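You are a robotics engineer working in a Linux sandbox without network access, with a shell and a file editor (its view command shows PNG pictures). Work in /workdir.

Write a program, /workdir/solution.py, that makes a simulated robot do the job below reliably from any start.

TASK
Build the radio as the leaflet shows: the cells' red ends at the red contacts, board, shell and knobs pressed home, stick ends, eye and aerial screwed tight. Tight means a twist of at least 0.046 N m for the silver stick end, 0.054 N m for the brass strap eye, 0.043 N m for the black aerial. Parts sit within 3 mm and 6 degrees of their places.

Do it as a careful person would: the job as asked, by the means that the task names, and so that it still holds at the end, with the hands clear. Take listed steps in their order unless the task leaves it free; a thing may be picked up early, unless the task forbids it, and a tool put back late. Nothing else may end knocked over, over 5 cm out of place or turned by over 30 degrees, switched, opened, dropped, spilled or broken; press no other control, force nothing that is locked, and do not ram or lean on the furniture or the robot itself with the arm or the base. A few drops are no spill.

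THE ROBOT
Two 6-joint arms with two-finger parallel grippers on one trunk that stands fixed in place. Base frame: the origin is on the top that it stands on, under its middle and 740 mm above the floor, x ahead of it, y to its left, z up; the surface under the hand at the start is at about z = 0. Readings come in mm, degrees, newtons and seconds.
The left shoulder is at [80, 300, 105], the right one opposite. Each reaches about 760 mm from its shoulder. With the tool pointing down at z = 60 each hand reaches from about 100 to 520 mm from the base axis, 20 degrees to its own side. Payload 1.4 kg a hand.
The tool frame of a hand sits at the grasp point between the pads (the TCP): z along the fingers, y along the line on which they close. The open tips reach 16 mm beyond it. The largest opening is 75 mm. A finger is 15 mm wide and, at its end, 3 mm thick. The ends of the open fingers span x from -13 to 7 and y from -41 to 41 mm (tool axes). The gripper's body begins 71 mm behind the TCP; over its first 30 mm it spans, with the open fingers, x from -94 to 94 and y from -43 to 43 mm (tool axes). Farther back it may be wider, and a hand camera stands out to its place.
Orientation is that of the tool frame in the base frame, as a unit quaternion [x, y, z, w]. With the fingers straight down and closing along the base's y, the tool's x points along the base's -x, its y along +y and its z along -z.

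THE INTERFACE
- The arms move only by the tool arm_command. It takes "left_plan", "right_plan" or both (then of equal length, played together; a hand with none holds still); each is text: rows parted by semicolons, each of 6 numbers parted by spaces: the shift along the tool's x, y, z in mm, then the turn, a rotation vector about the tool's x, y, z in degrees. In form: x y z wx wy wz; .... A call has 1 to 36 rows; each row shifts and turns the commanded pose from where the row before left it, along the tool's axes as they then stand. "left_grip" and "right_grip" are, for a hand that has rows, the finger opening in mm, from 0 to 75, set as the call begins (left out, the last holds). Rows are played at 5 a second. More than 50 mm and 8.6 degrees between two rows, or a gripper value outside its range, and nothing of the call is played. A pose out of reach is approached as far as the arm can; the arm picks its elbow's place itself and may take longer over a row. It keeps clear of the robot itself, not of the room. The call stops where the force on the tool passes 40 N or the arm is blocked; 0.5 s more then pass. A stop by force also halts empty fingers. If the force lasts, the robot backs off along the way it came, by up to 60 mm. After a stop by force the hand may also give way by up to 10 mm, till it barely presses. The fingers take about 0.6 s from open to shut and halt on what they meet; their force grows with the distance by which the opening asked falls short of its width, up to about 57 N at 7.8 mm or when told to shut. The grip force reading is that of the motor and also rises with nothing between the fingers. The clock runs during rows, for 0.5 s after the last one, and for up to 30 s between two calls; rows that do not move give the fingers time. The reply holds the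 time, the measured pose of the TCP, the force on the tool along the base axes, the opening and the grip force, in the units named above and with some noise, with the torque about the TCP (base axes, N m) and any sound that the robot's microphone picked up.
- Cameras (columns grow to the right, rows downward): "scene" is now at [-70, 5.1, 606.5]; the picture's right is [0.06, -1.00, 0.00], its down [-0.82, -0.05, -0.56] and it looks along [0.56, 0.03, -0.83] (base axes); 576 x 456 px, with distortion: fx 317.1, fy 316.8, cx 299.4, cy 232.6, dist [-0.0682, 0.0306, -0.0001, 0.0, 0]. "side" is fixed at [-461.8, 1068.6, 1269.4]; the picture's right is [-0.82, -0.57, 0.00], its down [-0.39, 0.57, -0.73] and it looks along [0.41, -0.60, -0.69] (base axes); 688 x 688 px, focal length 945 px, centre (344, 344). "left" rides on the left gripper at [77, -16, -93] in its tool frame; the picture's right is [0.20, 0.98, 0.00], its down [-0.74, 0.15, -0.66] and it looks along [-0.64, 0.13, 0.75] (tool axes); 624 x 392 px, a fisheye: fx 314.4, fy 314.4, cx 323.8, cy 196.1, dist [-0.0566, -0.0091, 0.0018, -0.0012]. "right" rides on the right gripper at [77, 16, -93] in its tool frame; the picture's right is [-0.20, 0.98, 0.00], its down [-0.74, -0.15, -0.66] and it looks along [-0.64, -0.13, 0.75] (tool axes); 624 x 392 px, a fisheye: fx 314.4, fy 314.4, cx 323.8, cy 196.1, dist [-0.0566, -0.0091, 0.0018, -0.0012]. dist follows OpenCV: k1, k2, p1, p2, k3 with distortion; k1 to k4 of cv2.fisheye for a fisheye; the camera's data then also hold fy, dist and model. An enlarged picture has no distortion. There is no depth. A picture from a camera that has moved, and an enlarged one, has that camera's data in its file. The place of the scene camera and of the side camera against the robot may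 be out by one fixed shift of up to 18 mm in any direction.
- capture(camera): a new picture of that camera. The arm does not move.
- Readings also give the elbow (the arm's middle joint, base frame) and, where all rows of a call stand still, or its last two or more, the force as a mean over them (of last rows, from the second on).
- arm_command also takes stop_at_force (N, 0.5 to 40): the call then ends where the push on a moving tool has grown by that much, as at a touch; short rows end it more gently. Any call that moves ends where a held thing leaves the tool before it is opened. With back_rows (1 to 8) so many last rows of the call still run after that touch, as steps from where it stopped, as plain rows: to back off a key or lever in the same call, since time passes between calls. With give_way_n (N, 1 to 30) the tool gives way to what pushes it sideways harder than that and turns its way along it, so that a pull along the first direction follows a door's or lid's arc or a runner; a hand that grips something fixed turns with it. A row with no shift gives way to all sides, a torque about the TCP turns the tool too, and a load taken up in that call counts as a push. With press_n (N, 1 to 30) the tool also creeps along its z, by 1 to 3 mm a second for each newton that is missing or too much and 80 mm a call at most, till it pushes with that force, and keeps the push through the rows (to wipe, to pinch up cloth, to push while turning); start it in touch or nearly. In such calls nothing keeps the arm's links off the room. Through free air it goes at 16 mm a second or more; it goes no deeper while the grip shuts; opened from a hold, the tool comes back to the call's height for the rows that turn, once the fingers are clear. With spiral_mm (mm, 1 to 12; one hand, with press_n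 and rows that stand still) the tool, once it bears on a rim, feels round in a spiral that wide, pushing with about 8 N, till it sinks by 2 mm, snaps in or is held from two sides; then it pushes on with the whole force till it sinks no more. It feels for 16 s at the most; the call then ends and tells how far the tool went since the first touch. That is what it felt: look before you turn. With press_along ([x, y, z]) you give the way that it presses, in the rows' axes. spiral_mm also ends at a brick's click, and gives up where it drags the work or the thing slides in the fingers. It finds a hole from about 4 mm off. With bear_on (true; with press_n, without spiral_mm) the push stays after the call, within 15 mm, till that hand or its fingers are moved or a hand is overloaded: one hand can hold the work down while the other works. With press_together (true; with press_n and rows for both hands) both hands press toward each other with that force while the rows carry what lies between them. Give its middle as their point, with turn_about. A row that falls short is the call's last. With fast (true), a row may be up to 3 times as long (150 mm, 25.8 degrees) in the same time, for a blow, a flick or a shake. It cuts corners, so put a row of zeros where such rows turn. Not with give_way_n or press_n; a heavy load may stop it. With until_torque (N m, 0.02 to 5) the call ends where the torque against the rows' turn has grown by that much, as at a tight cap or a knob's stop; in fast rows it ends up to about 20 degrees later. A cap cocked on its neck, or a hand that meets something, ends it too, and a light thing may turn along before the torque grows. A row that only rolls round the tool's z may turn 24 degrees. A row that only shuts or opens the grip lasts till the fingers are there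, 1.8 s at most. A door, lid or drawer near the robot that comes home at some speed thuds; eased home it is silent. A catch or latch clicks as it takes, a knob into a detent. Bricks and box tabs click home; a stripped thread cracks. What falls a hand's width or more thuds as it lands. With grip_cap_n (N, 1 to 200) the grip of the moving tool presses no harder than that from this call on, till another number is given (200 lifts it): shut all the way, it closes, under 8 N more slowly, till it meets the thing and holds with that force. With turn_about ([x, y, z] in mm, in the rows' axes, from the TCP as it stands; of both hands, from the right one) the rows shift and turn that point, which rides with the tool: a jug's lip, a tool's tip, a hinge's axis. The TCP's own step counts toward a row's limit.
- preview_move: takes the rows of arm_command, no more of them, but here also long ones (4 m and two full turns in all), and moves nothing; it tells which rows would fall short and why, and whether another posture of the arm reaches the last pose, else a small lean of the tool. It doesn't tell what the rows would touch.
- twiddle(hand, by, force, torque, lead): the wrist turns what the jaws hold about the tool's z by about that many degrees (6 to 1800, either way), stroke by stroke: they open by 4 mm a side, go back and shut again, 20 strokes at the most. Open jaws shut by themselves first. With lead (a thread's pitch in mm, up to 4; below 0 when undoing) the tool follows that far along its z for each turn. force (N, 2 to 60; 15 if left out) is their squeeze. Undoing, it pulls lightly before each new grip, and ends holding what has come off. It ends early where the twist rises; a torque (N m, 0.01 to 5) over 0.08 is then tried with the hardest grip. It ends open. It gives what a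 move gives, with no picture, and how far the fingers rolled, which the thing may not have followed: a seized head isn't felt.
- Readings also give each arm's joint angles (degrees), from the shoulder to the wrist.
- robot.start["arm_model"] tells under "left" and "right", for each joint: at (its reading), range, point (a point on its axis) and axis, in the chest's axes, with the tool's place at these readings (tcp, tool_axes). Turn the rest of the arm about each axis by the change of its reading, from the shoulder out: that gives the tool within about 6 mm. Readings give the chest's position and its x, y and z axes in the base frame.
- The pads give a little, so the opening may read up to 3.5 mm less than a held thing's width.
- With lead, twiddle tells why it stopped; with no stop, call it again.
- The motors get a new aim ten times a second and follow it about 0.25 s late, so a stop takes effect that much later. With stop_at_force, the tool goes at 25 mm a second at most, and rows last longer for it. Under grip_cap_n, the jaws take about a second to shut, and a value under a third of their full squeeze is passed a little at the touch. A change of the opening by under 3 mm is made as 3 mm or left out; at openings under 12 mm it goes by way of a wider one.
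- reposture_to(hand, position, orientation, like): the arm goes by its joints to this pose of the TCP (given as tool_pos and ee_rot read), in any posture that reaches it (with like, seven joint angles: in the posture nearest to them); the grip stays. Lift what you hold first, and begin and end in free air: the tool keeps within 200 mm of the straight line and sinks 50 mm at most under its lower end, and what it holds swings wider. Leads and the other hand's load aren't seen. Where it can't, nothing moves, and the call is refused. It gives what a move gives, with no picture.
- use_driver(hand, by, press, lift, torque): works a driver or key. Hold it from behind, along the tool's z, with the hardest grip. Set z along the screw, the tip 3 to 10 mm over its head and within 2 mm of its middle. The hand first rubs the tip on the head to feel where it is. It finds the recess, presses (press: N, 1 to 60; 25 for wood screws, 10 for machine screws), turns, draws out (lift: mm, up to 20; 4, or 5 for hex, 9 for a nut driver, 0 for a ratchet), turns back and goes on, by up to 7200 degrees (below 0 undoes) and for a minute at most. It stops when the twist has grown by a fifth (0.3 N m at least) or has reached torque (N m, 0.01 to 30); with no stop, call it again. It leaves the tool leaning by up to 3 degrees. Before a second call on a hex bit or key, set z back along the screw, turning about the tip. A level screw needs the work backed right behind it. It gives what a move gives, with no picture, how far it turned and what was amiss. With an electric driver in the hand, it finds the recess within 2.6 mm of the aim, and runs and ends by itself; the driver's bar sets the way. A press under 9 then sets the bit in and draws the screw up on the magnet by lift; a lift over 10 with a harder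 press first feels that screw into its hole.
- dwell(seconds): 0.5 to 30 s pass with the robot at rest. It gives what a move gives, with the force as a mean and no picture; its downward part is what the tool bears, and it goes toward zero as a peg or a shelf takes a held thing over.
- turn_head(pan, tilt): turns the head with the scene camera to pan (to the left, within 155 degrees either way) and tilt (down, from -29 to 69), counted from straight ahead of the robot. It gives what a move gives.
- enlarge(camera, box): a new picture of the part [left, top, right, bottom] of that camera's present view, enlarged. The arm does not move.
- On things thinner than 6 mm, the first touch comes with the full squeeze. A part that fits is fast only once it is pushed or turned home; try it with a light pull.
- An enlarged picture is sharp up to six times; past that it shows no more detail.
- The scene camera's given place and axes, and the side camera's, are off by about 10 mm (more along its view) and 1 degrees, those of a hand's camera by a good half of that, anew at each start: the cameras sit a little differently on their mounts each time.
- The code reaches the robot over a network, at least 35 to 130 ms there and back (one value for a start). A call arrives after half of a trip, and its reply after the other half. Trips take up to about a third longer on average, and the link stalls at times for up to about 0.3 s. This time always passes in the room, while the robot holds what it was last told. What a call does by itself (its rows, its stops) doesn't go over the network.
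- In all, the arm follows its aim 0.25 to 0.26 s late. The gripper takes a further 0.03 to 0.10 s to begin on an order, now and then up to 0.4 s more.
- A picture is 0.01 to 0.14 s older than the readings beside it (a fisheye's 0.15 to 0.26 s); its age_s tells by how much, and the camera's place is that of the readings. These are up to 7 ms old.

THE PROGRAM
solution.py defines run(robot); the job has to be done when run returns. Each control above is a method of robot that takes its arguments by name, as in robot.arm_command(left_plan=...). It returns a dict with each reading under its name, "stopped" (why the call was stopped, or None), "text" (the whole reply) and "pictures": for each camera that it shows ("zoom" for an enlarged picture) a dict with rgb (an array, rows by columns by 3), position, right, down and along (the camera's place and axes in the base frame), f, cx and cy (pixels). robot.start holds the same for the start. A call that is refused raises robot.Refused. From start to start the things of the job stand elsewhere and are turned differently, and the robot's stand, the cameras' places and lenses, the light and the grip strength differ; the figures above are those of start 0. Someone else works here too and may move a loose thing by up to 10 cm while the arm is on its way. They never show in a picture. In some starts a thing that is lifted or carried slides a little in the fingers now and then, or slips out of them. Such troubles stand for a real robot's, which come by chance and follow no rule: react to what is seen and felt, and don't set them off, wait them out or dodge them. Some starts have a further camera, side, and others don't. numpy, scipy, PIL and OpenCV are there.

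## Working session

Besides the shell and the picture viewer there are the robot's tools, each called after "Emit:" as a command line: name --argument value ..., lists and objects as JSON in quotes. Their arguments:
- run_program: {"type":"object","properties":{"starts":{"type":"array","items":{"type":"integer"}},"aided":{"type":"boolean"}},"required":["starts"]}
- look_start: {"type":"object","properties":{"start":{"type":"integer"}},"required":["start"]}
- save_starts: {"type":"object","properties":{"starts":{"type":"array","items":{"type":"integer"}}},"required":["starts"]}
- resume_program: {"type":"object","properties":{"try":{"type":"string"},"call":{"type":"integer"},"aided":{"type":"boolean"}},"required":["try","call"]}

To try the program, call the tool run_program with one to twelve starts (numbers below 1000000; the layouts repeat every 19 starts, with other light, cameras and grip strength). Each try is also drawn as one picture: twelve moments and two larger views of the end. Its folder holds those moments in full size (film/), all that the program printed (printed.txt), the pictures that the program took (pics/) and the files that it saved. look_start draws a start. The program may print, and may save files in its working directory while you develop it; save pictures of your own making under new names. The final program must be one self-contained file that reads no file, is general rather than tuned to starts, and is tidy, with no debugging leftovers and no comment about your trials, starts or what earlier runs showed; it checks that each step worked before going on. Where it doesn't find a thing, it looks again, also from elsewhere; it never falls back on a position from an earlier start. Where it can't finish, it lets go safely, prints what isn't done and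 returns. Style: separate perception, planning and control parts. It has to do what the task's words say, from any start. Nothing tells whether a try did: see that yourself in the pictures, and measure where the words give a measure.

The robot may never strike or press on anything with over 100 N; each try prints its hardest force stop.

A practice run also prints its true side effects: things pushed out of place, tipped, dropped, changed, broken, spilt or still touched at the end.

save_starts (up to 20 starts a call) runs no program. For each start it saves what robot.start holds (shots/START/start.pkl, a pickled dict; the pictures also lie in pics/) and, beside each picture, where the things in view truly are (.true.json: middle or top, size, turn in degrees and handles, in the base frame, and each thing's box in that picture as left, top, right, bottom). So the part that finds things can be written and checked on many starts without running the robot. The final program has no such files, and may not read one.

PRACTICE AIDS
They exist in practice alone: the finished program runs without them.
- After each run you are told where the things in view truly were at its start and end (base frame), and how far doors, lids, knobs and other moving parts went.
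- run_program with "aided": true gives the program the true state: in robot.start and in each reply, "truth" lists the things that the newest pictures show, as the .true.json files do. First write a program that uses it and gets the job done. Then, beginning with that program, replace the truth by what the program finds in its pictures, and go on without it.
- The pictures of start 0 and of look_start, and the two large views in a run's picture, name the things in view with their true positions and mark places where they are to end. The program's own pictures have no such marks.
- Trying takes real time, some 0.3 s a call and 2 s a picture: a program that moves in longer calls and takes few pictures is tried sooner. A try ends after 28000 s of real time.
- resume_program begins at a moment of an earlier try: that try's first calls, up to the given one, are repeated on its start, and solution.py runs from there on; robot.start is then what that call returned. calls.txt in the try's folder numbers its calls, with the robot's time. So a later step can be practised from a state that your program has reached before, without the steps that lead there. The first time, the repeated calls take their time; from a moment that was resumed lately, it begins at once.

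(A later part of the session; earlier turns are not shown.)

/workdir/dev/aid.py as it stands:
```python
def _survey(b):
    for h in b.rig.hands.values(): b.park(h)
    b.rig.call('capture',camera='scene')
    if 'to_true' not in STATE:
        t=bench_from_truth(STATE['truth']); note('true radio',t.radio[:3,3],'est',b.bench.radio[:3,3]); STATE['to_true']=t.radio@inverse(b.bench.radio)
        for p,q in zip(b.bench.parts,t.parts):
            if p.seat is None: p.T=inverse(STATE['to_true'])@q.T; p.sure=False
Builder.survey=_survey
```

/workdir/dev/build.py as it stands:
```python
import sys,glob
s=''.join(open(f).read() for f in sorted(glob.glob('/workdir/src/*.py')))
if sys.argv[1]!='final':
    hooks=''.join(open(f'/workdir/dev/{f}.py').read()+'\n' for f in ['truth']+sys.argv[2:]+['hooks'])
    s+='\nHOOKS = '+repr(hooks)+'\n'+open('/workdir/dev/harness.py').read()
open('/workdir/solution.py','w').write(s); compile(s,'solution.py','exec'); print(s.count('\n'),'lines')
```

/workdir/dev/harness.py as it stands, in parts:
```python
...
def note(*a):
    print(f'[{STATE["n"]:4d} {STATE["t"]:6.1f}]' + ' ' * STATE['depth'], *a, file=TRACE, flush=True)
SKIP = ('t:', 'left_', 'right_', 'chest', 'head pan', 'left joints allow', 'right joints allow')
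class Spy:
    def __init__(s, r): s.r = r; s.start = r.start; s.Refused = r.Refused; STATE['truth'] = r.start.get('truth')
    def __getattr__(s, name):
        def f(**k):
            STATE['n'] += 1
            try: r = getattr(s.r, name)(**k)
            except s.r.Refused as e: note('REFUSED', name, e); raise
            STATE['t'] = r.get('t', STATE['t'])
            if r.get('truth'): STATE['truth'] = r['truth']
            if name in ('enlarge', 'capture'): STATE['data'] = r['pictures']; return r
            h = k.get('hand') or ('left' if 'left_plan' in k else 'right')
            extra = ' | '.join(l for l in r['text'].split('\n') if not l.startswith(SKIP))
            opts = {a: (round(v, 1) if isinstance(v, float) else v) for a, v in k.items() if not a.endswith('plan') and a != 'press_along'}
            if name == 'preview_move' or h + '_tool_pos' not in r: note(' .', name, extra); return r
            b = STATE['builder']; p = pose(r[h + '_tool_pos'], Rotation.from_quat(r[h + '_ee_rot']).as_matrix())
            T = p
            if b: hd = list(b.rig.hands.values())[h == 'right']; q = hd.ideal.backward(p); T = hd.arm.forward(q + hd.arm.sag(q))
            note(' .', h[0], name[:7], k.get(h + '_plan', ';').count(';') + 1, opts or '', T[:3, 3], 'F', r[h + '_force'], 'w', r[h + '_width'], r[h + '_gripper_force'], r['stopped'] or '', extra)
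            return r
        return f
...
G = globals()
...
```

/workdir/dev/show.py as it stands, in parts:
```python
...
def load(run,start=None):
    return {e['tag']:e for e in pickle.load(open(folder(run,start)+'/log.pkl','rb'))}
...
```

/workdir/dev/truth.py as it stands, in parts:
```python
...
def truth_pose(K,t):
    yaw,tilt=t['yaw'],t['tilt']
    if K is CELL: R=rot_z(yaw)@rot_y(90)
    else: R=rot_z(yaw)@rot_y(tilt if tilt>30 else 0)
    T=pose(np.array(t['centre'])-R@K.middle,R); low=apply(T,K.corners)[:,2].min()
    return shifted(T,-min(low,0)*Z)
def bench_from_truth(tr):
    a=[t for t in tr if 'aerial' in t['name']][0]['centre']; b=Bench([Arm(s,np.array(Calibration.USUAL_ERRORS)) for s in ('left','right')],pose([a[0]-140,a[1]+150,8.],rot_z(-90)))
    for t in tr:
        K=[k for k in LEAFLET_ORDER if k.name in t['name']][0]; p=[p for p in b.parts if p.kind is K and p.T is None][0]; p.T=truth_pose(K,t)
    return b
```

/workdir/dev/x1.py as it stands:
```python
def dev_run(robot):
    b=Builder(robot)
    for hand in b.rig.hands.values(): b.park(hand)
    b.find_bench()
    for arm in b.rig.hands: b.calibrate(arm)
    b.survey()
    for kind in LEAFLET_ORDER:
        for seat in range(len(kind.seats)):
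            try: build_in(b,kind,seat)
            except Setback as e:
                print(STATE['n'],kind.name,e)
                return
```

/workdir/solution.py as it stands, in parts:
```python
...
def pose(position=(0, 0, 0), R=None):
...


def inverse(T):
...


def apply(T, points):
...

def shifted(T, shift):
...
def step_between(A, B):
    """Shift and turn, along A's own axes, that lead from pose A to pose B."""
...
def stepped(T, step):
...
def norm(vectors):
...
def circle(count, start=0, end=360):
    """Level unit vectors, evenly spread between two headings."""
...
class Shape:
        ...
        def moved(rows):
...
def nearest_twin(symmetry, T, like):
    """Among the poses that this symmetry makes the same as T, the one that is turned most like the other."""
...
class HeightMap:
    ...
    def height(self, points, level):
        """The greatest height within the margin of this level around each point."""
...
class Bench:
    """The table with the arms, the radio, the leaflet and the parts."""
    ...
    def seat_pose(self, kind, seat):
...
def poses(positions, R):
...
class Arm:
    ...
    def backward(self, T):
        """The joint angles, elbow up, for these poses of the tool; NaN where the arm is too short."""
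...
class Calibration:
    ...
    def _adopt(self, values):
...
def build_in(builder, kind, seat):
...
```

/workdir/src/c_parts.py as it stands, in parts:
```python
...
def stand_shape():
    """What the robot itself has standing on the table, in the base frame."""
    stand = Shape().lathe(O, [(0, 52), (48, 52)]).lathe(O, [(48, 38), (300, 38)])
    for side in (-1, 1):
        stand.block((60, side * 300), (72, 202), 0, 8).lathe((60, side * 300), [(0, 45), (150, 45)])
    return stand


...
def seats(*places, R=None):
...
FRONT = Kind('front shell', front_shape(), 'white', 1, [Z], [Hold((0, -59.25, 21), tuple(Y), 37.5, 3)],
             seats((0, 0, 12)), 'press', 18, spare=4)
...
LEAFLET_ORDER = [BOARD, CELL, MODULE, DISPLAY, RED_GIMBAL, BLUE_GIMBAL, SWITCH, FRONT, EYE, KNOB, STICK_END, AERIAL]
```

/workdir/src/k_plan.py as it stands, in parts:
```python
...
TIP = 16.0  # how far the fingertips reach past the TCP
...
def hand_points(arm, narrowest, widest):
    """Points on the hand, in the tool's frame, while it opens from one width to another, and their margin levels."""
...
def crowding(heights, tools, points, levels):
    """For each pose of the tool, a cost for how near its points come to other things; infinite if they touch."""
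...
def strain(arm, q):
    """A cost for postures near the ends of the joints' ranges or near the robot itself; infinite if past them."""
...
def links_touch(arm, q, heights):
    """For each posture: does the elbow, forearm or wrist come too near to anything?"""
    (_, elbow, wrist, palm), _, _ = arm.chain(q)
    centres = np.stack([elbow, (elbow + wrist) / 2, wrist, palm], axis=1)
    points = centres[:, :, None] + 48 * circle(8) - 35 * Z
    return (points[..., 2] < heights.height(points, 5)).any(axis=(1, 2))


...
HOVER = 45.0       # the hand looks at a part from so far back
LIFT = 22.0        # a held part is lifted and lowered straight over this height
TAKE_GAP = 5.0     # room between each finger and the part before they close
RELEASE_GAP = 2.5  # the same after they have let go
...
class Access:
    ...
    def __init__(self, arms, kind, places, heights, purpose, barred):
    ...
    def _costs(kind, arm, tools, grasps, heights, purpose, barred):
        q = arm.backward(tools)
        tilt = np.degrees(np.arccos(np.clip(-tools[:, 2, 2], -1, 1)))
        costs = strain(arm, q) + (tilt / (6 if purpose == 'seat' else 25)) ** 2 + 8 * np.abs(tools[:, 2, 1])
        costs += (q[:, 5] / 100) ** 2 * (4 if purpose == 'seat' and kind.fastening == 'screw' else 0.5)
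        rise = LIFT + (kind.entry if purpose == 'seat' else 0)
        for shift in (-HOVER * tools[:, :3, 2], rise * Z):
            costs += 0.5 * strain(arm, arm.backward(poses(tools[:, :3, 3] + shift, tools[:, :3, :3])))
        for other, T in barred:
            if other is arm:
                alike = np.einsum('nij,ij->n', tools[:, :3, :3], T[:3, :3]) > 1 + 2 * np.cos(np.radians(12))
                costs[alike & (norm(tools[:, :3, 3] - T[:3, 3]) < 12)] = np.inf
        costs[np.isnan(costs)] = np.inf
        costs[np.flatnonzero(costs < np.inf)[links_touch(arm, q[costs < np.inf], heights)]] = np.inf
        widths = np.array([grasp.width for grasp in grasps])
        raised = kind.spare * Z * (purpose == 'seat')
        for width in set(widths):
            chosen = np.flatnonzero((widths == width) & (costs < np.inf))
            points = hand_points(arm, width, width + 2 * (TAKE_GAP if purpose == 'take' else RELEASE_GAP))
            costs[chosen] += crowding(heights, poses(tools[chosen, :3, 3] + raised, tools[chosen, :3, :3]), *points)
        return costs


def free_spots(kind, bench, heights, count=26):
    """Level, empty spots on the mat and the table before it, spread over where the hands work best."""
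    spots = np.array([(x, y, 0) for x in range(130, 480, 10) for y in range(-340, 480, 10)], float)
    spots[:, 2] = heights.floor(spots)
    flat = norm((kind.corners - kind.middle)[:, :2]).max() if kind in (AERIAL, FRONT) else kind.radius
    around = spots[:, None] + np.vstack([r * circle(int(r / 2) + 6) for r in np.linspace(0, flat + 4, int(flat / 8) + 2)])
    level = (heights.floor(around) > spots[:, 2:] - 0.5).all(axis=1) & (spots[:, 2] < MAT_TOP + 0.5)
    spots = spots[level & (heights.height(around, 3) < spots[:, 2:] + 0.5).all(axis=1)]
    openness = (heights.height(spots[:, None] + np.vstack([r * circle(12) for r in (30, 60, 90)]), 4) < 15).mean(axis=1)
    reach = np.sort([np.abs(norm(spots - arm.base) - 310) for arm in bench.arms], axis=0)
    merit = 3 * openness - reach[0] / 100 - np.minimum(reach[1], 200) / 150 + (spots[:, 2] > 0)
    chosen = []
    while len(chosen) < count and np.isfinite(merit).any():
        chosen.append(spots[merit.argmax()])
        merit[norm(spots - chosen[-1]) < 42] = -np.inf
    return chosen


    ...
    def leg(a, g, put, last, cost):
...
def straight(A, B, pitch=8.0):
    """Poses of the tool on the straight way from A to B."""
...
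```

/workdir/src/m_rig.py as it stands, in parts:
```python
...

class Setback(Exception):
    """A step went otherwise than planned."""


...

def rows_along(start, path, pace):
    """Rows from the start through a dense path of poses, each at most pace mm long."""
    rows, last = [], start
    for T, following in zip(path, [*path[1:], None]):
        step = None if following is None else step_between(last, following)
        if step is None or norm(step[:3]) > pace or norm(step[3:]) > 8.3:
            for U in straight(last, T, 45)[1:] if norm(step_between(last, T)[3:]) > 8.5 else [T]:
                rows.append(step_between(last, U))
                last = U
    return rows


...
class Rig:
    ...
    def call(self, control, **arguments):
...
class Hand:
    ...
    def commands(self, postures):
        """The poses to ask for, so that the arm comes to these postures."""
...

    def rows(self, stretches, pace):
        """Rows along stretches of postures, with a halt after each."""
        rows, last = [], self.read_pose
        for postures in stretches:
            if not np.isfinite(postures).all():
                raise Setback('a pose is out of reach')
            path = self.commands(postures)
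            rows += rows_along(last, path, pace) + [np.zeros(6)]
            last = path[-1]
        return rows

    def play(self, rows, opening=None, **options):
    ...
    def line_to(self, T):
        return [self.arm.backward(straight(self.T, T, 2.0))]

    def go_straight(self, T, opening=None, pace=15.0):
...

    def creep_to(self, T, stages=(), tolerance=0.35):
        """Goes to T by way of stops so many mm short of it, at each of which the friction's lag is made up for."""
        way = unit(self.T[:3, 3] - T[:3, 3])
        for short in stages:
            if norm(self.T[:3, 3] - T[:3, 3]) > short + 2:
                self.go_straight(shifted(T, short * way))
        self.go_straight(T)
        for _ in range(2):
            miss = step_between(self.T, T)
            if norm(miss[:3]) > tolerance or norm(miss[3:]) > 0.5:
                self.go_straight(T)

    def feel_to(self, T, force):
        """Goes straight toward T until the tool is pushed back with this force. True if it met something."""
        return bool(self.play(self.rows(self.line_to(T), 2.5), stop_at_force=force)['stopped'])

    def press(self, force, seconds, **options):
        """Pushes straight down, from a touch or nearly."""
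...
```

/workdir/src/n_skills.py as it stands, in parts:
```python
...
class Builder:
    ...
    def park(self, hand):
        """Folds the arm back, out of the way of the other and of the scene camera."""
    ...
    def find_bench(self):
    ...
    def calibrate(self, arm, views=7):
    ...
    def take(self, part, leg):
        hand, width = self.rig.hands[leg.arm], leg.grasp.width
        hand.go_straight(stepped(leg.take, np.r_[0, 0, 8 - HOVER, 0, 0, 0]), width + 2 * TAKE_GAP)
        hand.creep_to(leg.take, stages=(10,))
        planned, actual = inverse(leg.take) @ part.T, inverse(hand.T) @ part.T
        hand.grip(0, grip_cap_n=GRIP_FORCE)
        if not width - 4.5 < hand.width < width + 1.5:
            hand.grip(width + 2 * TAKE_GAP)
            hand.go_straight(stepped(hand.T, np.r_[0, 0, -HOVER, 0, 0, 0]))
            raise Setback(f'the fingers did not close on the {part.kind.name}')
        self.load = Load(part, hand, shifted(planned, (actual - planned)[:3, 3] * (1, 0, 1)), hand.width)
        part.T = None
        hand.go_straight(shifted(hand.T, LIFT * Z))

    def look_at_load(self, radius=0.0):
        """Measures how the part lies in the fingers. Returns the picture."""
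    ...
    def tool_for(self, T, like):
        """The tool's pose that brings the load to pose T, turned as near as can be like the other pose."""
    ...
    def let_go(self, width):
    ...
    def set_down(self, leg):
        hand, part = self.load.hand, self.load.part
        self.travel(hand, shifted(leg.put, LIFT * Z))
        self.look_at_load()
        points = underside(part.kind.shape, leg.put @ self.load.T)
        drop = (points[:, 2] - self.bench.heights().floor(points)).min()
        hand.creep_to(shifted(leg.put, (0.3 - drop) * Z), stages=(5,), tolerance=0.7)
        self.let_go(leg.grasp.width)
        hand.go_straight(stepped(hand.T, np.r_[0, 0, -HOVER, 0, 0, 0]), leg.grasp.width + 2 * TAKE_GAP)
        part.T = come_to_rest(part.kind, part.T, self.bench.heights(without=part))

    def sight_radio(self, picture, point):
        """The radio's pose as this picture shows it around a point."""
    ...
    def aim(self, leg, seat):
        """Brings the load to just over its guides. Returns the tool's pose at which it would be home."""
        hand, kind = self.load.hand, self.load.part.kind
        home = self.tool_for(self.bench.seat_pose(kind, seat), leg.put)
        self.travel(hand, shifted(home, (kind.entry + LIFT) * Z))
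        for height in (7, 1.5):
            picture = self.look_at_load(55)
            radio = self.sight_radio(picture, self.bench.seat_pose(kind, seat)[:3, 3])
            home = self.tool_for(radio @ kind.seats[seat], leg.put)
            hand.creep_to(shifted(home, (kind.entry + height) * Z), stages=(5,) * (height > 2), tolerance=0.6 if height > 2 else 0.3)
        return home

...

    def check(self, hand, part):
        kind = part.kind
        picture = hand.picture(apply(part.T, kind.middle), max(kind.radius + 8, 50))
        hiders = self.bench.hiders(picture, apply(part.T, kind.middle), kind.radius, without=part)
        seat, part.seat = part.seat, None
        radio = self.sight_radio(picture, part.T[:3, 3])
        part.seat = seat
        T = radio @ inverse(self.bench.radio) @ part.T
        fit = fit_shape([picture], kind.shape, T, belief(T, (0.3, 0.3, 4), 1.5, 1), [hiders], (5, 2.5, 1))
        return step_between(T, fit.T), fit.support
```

```bash
cd /workdir && python - <<'EOF'
s=open('src/c_parts.py').read()
s=s.replace("[(0, 45), (150, 45)]","[(0, 45), (95, 45)]")
open('src/c_parts.py','w').write(s)
s=open('src/k_plan.py').read()
s=s.replace("48 * circle(8) - 35 * Z","43 * circle(8) - 35 * Z").replace("heights.height(points, 5)).any(axis=(1, 2))","heights.height(points, 4)).any(axis=(1, 2))")
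a=s.index("        rise = LIFT + (kind.entry if purpose"); b=s.index("def free_spots")
s=s[:a]+'''        hovers = poses(tools[:, :3, 3] - HOVER * tools[:, :3, 2], tools[:, :3, :3])
        lifted = poses(tools[:, :3, 3] + (LIFT + kind.entry * (purpose == 'seat')) * Z, tools[:, :3, :3])
        costs += 0.5 * strain(arm, arm.backward(hovers)) + 0.5 * strain(arm, arm.backward(lifted))
        for other, T in barred:
            if other is arm:
                alike = np.einsum('nij,ij->n', tools[:, :3, :3], T[:3, :3]) > 1 + 2 * np.cos(np.radians(12))
                costs[alike & (norm(tools[:, :3, 3] - T[:3, 3]) < 12)] = np.inf
        costs[np.isnan(costs)] = np.inf
        for ends in (tools, hovers):
            fine = np.flatnonzero(costs < np.inf)
            costs[fine[links_touch(arm, arm.backward(ends[fine]), heights)]] = np.inf
        widths = np.array([grasp.width for grasp in grasps])
        raised = poses(tools[:, :3, 3] + kind.spare * Z * (purpose == 'seat'), tools[:, :3, :3])
        for width in set(widths):
            chosen = np.flatnonzero((widths == width) & (costs < np.inf))
            points = hand_points(arm, width, width + 2 * (TAKE_GAP if purpose == 'take' else RELEASE_GAP))
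            costs[chosen] += crowding(heights, raised[chosen], *points)
            chosen = chosen[costs[chosen] < np.inf]
            costs[chosen] += 0.5 * crowding(heights, hovers[chosen], *points)
        return costs


'''+s[b:]
open('src/k_plan.py','w').write(s)

s=open('src/m_rig.py').read()
a=s.index("    def creep_to("); b=s.index("    def feel_to(")
s=s[:a]+'''    def ease_to(self, T, opening=None):
        """Goes straight to T, slowly over the last millimetres, where the joints' friction then lags evenly."""
        self.play(self.rows(self.line_to(T), 12, easing=True), opening)

    def settle_at(self, T, tolerance, back=-Z, free=False):
        """Comes to rest at T by backing off and approaching anew, each time making up for the last miss.

        The tolerance is given across and along the way back. If the tool is free to swerve, every joint is moved.
        """
        goal = self.arm.backward(T)
        away = self.arm.backward(shifted(T, 4 * back)) - goal
        away = np.where(away > 0, 1, -1) * np.maximum(np.abs(away), FRICTION_PLAY * free)
        for _ in range(4):
            miss = self.T[:3, 3] - T[:3, 3]
            if norm(np.cross(miss, back)) < tolerance[0] and abs(miss @ back) < tolerance[1]:
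                return
            path = [self.read_pose, *self.commands(np.linspace(goal + away, goal, 5))]
            rows = [step_between(A, B) for A, B in zip(path, path[1:])]
            self.play([rows[0], np.zeros(6), *rows[1:], np.zeros(6)])

'''.replace("back=-Z","back")+s[b:]
s=s.replace('''def rows_along(start, path, pace):
    """Rows from the start through a dense path of poses, each at most pace mm long."""
    rows, last = [], start
    for T, following in zip(path, [*path[1:], None]):
        step = None if following is None else step_between(last, following)
        if step is None or norm(step[:3]) > pace or norm(step[3:]) > 8.3:''','''def rows_along(start, path, pace, easing):
    """Rows from the start through a dense path of poses, each at most pace mm long, and ever shorter if easing."""
    rows, last = [], start
    for T, following in zip(path, [*path[1:], None]):
        step = None if following is None else step_between(last, following)
        longest = min(pace, 1 + 0.4 * norm(path[-1][:3, 3] - last[:3, 3])) if easing else pace
        if step is None or norm(step[:3]) > longest or norm(step[3:]) > 8.3:''')
s=s.replace("def rows(self, stretches, pace):","def rows(self, stretches, pace, easing=False):").replace("rows_along(last, path, pace)","rows_along(last, path, pace, easing)")
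s=s.replace("straight(self.T, T, 2.0)","straight(self.T, T, 0.5)")
s=s.replace('''class Setback(Exception):''','''FRICTION_PLAY = np.array([0.3, 0.8, 1.0, 1.0, 0.3, 0.8])  # a joint has to be turned so far to be sure to follow


class Setback(Exception):''')
open('src/m_rig.py','w').write(s)

s=open('src/n_skills.py').read()
s=s.replace('''        hand.go_straight(stepped(leg.take, np.r_[0, 0, 8 - HOVER, 0, 0, 0]), width + 2 * TAKE_GAP)
        hand.creep_to(leg.take, stages=(10,))
''','''        back = -leg.take[:3, 2]
        hand.ease_to(shifted(leg.take, 24 * back), width + 2 * TAKE_GAP)
        hand.ease_to(shifted(leg.take, 4 * back))
        hand.ease_to(leg.take)
        hand.settle_at(leg.take, (1.3, 1.0), back)
''')
s=s.replace('''        hand.creep_to(shifted(leg.put, (0.3 - drop) * Z), stages=(5,), tolerance=0.7)
''','''        hand.ease_to(shifted(leg.put, (4 - drop) * Z))
        hand.ease_to(shifted(leg.put, -drop * Z))
''')
a=s.index("        for height in (7, 1.5):"); b=s.index("    def check(")
s=s[:a]+'''        for height in (7, 2):
            picture = self.look_at_load(55)
            radio = self.sight_radio(picture, self.bench.seat_pose(kind, seat)[:3, 3])
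            home = self.tool_for(radio @ kind.seats[seat], leg.put)
            hand.ease_to(shifted(home, (kind.entry + height) * Z))
        hand.settle_at(shifted(home, (kind.entry + 2) * Z), (0.6, 2), Z, free=True)
        return home

    def insert(self, leg, seat):
        hand, part, kind = self.load.hand, self.load.part, self.load.part.kind
        home = self.aim(leg, seat)
        hand.feel_to(shifted(home, (kind.spare - 1) * Z), 8)
        gap = hand.T[2, 3] - home[2, 3] - kind.spare
        note('gap', round(gap, 1), hand.T[:2, 3] - home[:2, 3])
        if gap > kind.entry - kind.spare - 3.5 and kind.fastening != 'screw':
            hand.press(10, 1, spiral_mm=3)
            note('gap', round(hand.T[2, 3] - home[2, 3] - kind.spare, 1))
        if kind.fastening == 'press' and not kind.spare:
            hand.press(25, 2)
        if kind.fastening == 'screw':
            hand.press(5, 1)
            self.look_at_load(40)
            for _ in range(3):
                reply = self.rig.call('twiddle', hand=hand.arm.side, by=720, force=20, torque=0.07, lead=0.8)
                note('gap', round(hand.T[2, 3] - home[2, 3], 1), hand.T[:2, 3] - home[:2, 3])
                hand.picture(home[:3, 3], 40)
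                if 'twist' in reply['text'].split('chest')[-1] or reply['stopped']:
                    break
        self.let_go(leg.grasp.width)
        part.T, part.seat = nearest_twin(kind.symmetry, self.bench.seat_pose(kind, seat), part.T), seat
        hand.go_straight(stepped(hand.T, np.r_[0, 0, -HOVER, 0, 0, 0]))
        self.check(hand, part)
        if kind is FRONT:
            spot = self.bench.radio @ pose((0, 15, 37))
            tool = pose(spot[:3, 3] + TIP * Z, hand.T[:3, :3])
            hand.go_straight(shifted(tool, 30 * Z), 0)
            hand.ease_to(shifted(tool, 8 * Z))
            hand.press(10, 1)
            hand.press(20, 1)
            hand.press(30, 2)
            hand.go_straight(shifted(tool, 45 * Z))
            self.check(hand, part)

'''+s[b:]
open('src/n_skills.py','w').write(s)

open('dev/aid.py','w').write('''def _survey(b):
    for h in b.rig.hands.values(): b.park(h)
    b.rig.call('capture',camera='scene'); tr=STATE['truth']
    if 'to_true' not in STATE:
        t=bench_from_truth(tr); note('true radio',t.radio[:3,3],'est',b.bench.radio[:3,3]); STATE['to_true']=t.radio@inverse(b.bench.radio)
    for t in tr:
        K=[k for k in LEAFLET_ORDER if k.name in t['name']][0]; T=inverse(STATE['to_true'])@truth_pose(K,t); ps=[p for p in b.bench.parts if p.kind is K]
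        if any(p.T is not None and norm(apply(p.T,K.middle)-apply(T,K.middle))<12 for p in ps): continue
        for p in ps:
            if p.T is None: p.T=T; p.sure=False; break
Builder.survey=_survey
''')
open('dev/x1.py','w').write('''def dev_run(robot):
    b=Builder(robot)
    if G.get('SAVED'): restore(b)
    else:
        for hand in b.rig.hands.values(): b.park(hand)
        b.find_bench()
        for arm in b.rig.hands: b.calibrate(arm)
        b.survey()
    for kind in LEAFLET_ORDER:
        for seat in range(len(kind.seats)):
            for attempt in range(3):
                if any(p.kind is kind and p.seat==seat for p in b.bench.parts): break
                store(b)
                try: build_in(b,kind,seat)
                except Setback as e:
                    print(STATE['n'],kind.name,e)
                    if b.load: return
                    b.survey()
''')
s=open('dev/hooks.py').read()
s+='''
def store(b):
    os.makedirs('state',exist_ok=True); c=b.rig.calibration
    d=dict(mounts=list(c.stated_mounts.values()),rough=c.rough_radio,values=c.values,cov=c.covariance,views=[(c.arms.index(v[0]),)+v[1:] for v in c.views],scene=b.scene_from_radio,radio=b.bench.radio,
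           parts=[(p.T,p.seat,p.sure) for p in b.bench.parts],parked=[h.parked for h in b.rig.hands.values()],to_true=STATE.get('to_true'),n=STATE['n'],readings={k:v for k,v in b.rig.readings.items() if k not in('pictures','truth')},
           leaflet=b.bench.leaflet[1],lenses=[h.lens.__dict__ for h in b.rig.hands.values()]+[b.rig.scene_lens.__dict__],cam=b.rig.scene_camera)
    pickle.dump(d,open(f'state/{STATE["n"]:04d}.pkl','wb'))
def restore(b):
    d=pickle.loads(SAVED); c=b.rig.calibration; c.stated_mounts=dict(zip(c.arms,d['mounts'])); c.rough_radio=d['rough']; c._adopt(d['values']); c.covariance=d['cov']; c.views=[(c.arms[v[0]],)+v[1:] for v in d['views']]
    b.scene_from_radio=d['scene']; b.bench=Bench(c.arms,d['radio']); b.rig.readings=d['readings']; STATE['n']=d['n']; b.rig.scene_camera=d['cam']
    if d['to_true'] is not None: STATE['to_true']=d['to_true']
    for p,v in zip(b.bench.parts,d['parts']): p.T,p.seat,p.sure=v
    for h,v in zip(b.rig.hands.values(),d['parked']): h.parked=v
'''
open('dev/hooks.py','w').write(s)
s=open('dev/harness.py').read()
s=s.replace("class Spy:\n    def __init__(s, r): s.r = r; s.start = r.start;","class Spy:\n    def __init__(s, r): s.r = r; s.start = pickle.loads(START) if 'START' in G else r.start; pickle.dump(slim(s.start), open('start.pkl', 'wb'));")
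s=s.replace("class Spy:","def slim(d): return {**d, 'pictures': {k: {**v, 'rgb': np.zeros(v['rgb'].shape[:2] + (0,), np.uint8)} for k, v in d['pictures'].items()}}\nclass Spy:")
open('dev/harness.py','w').write(s)
open('dev/build.py','w').write('''import sys,glob
s=''.join(open(f).read() for f in sorted(glob.glob('/workdir/src/*.py')))
if sys.argv[1]!='final':
    args=sys.argv[2:]
    for a in [a for a in args if a.endswith('.pkl')]:
        s+='\\nSAVED = '+repr(open(a,'rb').read())+'\\nSTART = '+repr(open(a.split('state/')[0]+'start.pkl','rb').read())+'\\n'
    hooks=''.join(open(f'/workdir/dev/{f}.py').read()+'\\n' for f in ['truth']+[a for a in args if not a.endswith('.pkl')]+['hooks'])
    s+='\\nHOOKS = '+repr(hooks)+'\\n'+open('/workdir/dev/harness.py').read()
open('/workdir/solution.py','w').write(s); compile(s,'solution.py','exec'); print(s.count('\\n'),'lines')
''')
EOF
python tmp/v2.py 0 4 9 13 17 6| cut -c1-330; python dev/build.py dev aid x1
```

```text
0 legs 18 15s: boar r0:9|cell l90:2|cell r90:18 r90|modu r15:9|disp r0:3|gimb l0:7|gimb r0:4|swit NONE|swit r0:5|shel l0:3|eye l0:2|knob l0:4|knob l0:4|end r52:33 l0|end r52:33 l0|aeri r15:13
4 legs 23 27s: boar r0:18 l0|cell l90:2|cell r90:2|modu r15:9|disp r15:12|gimb r30:23 l0|gimb r0:4|swit r0:22 l0|swit r0:11|shel l0:1|eye l90:39 l52 l0|knob l0:2|knob l0:5|end r52:33 l0|end r52:30 r0|aeri r15:13
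9 legs 26 41s: boar r0:18 l0|cell l90:2|cell l90:2|modu r0:18 l0|disp r0:17 l0|gimb l15:14|gimb r15:16|swit r0:18 l0|swit r0:18 l0|shel l0:1|eye l90:45 r45 l0|knob l0:1|knob l0:3|end r52:28 l0|end r90:44 l52 l0|aeri l0:7
13 legs 23 30s: boar r0:21 l0|cell l90:3|cell l90:4|modu r0:18 l0|disp l15:11|gimb l15:11|gimb r15:11|swit r0:18 l0|swit r90:41 l0|shel l0:1|eye l52:24 l0|knob l0:1|knob l0:4|end r52:28 l0|end r52:29 l0|aeri l15:13
17 legs 23 23s: boar r0:19 l0|cell l90:3|cell l90:2|modu r0:18 l0|disp r15:12|gimb l0:4|gimb r15:11|swit r0:18 l0|swit r15:11|shel l0:16 l0|eye l0:2|knob l0:2|knob l0:4|end l52:28 l0|end r135:53 r52 l0|aeri l15:13
6 legs 17 14s: boar l0:4|cell NONE|cell r90:2|modu l0:4|disp r0:4|gimb l0:5|gimb r0:5|swit r0:20 l0|swit r0:5|shel l0:1|eye l0:2|knob NONE|knob l0:4|end l52:32 l0|end r52:28 l0|aeri r15:13
2117 lines
```

Emit:
run_program --starts '[17,2,8]' --aided true

```text
start 17: the program ran to its end; ended at 622 s after 287 calls; force stops 0; side effects: none; picture: runs/018_start17/film.png
truly, at the start (base frame, mm): yellow cell middle [226.0, 0.0, 17.0], turned -166.0 degrees; yellow cell middle [300.0, -10.0, 17.0], turned -90.0 degrees; black display middle [215.0, -261.0, 22.0], turned 100.0 degrees; purple radio module middle [444.0, -138.0, 30.0], turned 91.0 degrees; red gimbal middle [475.0, 114.0, 32.0], turned 86.0 degrees; orange switch middle [391.0, -252.0, 32.0], turned -4.0 degrees; blue gimbal middle [463.0, -202.0, 32.0], turned -28.0 degrees; orange switch middle [213.0, -145.0, 32.0], turned -99.0 degrees; green main board middle [310.0, -110.0, 15.0], turned -90.0 degrees; white front shell middle [298.0, 432.0, 21.0], turned -125.0 degrees; silver stick end middle [352.0, -140.0, 14.0], turned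 -164.0 degrees; black knob middle [245.0, 265.0, 16.0], turned 19.0 degrees; silver stick end middle [406.0, -294.0, 10.0], turned -102.0 degrees; black knob middle [288.0, 270.0, 16.0], turned 58.0 degrees; brass strap eye middle [360.0, 275.0, 21.0], turned -90.0 degrees; black aerial middle [455.0, -10.0, 48.0], turned -90.0 degrees
truly, at the end (base frame, mm): yellow cell middle [255.0, 182.0, 22.0], turned -90.0 degrees; yellow cell middle [253.0, 97.0, 27.0], turned -83.0 degrees; black display middle [278.0, 139.0, 29.0], turned -89.0 degrees; purple radio module middle [370.0, 140.0, 34.0], turned 90.0 degrees; red gimbal middle [319.0, 193.0, 36.0], turned 0.0 degrees; orange switch middle [371.0, 212.0, 36.0], turned -90.0 degrees; blue gimbal middle [320.0, 85.0, 36.0], turned 90.0 degrees; orange switch middle [372.0, 67.0, 36.0], turned -89.0 degrees; green main board middle [329.0, 139.0, 24.0], turned -90.0 degrees; white front shell middle [349.0, 420.0, 21.0], turned -60.0 degrees; silver stick end middle [351.0, -141.0, 14.0], turned -139.0 degrees; black knob middle [245.0, 265.0, 16.0], turned 19.0 degrees; silver stick end middle [406.0, -294.0, 10.0], turned -102.0 degrees; black knob middle [288.0, 270.0, 16.0], turned 58.0 degrees; brass strap eye middle [360.0, 275.0, 21.0], turned -90.0 degrees; black aerial middle [455.0, -10.0, 48.0], turned -90.0 degrees
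287 front shell the left arm stopped short: stopped in row 4 (left hand): the held thing left the tool; the commanded pose is now the measured one
real 975 cpu 56

start 2: the program ran to its end; ended at 1505 s after 493 calls; force stops 1, the hardest at 40 N; side effects: none; picture: runs/018_start2/film.png
truly, at the start (base frame, mm): yellow cell middle [200.0, -10.0, 17.0], turned -90.0 degrees; yellow cell middle [250.0, -10.0, 17.0], turned -90.0 degrees; black display middle [297.0, -273.0, 22.0], turned -179.0 degrees; purple radio module middle [186.0, -227.0, 30.0], turned -24.0 degrees; red gimbal middle [408.0, 238.0, 32.0], turned -140.0 degrees; orange switch middle [167.0, -32.0, 32.0], turned -150.0 degrees; blue gimbal middle [391.0, -183.0, 32.0], turned -140.0 degrees; orange switch middle [354.0, -101.0, 32.0], turned 112.0 degrees; green main board middle [252.0, -123.0, 15.0], turned -32.0 degrees; white front shell middle [232.0, 501.0, 21.0], turned -50.0 degrees; silver stick end middle [334.0, -194.0, 14.0], turned -68.0 degrees; black knob middle [216.0, 257.0, 16.0], turned -136.0 degrees; silver stick end middle [385.0, -253.0, 14.0], turned -172.0 degrees; black knob middle [248.0, 316.0, 16.0], turned 71.0 degrees; brass strap eye middle [377.0, 316.0, 16.0], turned -93.0 degrees; black aerial middle [405.0, -10.0, 48.0], turned -90.0 degrees
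truly, at the end (base frame, mm): yellow cell middle [204.0, 183.0, 22.0], turned -90.0 degrees; yellow cell middle [204.0, 99.0, 22.0], turned -90.0 degrees; black display middle [231.0, 141.0, 26.0], turned -90.0 degrees; purple radio module middle [319.0, 140.0, 34.0], turned 91.0 degrees; red gimbal middle [269.0, 194.0, 36.0], turned -90.0 degrees; orange switch middle [320.0, 213.0, 36.0], turned -90.0 degrees; blue gimbal middle [268.0, 87.0, 36.0], turned -180.0 degrees; orange switch middle [320.0, 68.0, 36.0], turned 90.0 degrees; green main board middle [278.0, 141.0, 24.0], turned -90.0 degrees; white front shell middle [264.0, 141.0, 33.0], turned -90.0 degrees; silver stick end middle [269.0, 194.0, 62.0], turned -131.0 degrees; black knob middle [311.0, 199.0, 53.0], turned 29.0 degrees; silver stick end middle [268.0, 87.0, 61.0], turned 6.0 degrees; black knob middle [319.0, 97.0, 54.0], turned 119.0 degrees; brass strap eye middle [253.0, 141.0, 58.0], turned -66.0 degrees; black aerial middle [319.0, 140.0, 87.0], turned 171.0 degrees
339 knob the left arm stopped short: out of reach
real 2363 cpu 105

start 8: the program ran to its end; ended at 1551 s after 532 calls; force stops 0; side effects: none; picture: runs/018_start8/film.png
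truly, at the start (base frame, mm): yellow cell middle [217.0, -20.0, 17.0], turned -110.0 degrees; yellow cell middle [300.0, -10.0, 17.0], turned -90.0 degrees; black display middle [458.0, -93.0, 22.0], turned -101.0 degrees; purple radio module middle [336.0, -276.0, 30.0], turned 179.0 degrees; red gimbal middle [504.0, 156.0, 32.0], turned 24.0 degrees; orange switch middle [469.0, -214.0, 32.0], turned -4.0 degrees; blue gimbal middle [250.0, -197.0, 32.0], turned 112.0 degrees; orange switch middle [212.0, -115.0, 32.0], turned -155.0 degrees; green main board middle [283.0, -99.0, 15.0], turned 50.0 degrees; white front shell middle [325.0, 504.0, 21.0], turned -76.0 degrees; silver stick end middle [381.0, -194.0, 14.0], turned 161.0 degrees; black knob middle [268.0, 328.0, 16.0], turned 162.0 degrees; silver stick end middle [388.0, -259.0, 14.0], turned -91.0 degrees; black knob middle [305.0, 275.0, 16.0], turned -90.0 degrees; brass strap eye middle [394.0, 303.0, 16.0], turned 115.0 degrees; black aerial middle [455.0, -10.0, 48.0], turned -90.0 degrees
truly, at the end (base frame, mm): yellow cell middle [254.0, 182.0, 22.0], turned -90.0 degrees; yellow cell middle [254.0, 98.0, 22.0], turned -90.0 degrees; black display middle [281.0, 139.0, 26.0], turned -90.0 degrees; purple radio module middle [370.0, 139.0, 34.0], turned -90.0 degrees; red gimbal middle [319.0, 193.0, 36.0], turned 0.0 degrees; orange switch middle [370.0, 213.0, 36.0], turned 90.0 degrees; blue gimbal middle [318.0, 86.0, 36.0], turned 179.0 degrees; orange switch middle [370.0, 67.0, 36.0], turned 90.0 degrees; green main board middle [328.0, 140.0, 24.0], turned -90.0 degrees; white front shell middle [314.0, 140.0, 33.0], turned -90.0 degrees; silver stick end middle [319.0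, 193.0, 63.0], turned -148.0 degrees; black knob middle [370.0, 196.0, 53.0], turned 13.0 degrees; silver stick end middle [318.0, 86.0, 64.0], turned 146.0 degrees; black knob middle [369.0, 96.0, 54.0], turned -94.0 degrees; brass strap eye middle [303.0, 140.0, 59.0], turned -116.0 degrees; black aerial middle [475.0, 102.0, 14.0], turned -19.0 degrees
465 stick end the stick end is not where it was
real 2297 cpu 158
```

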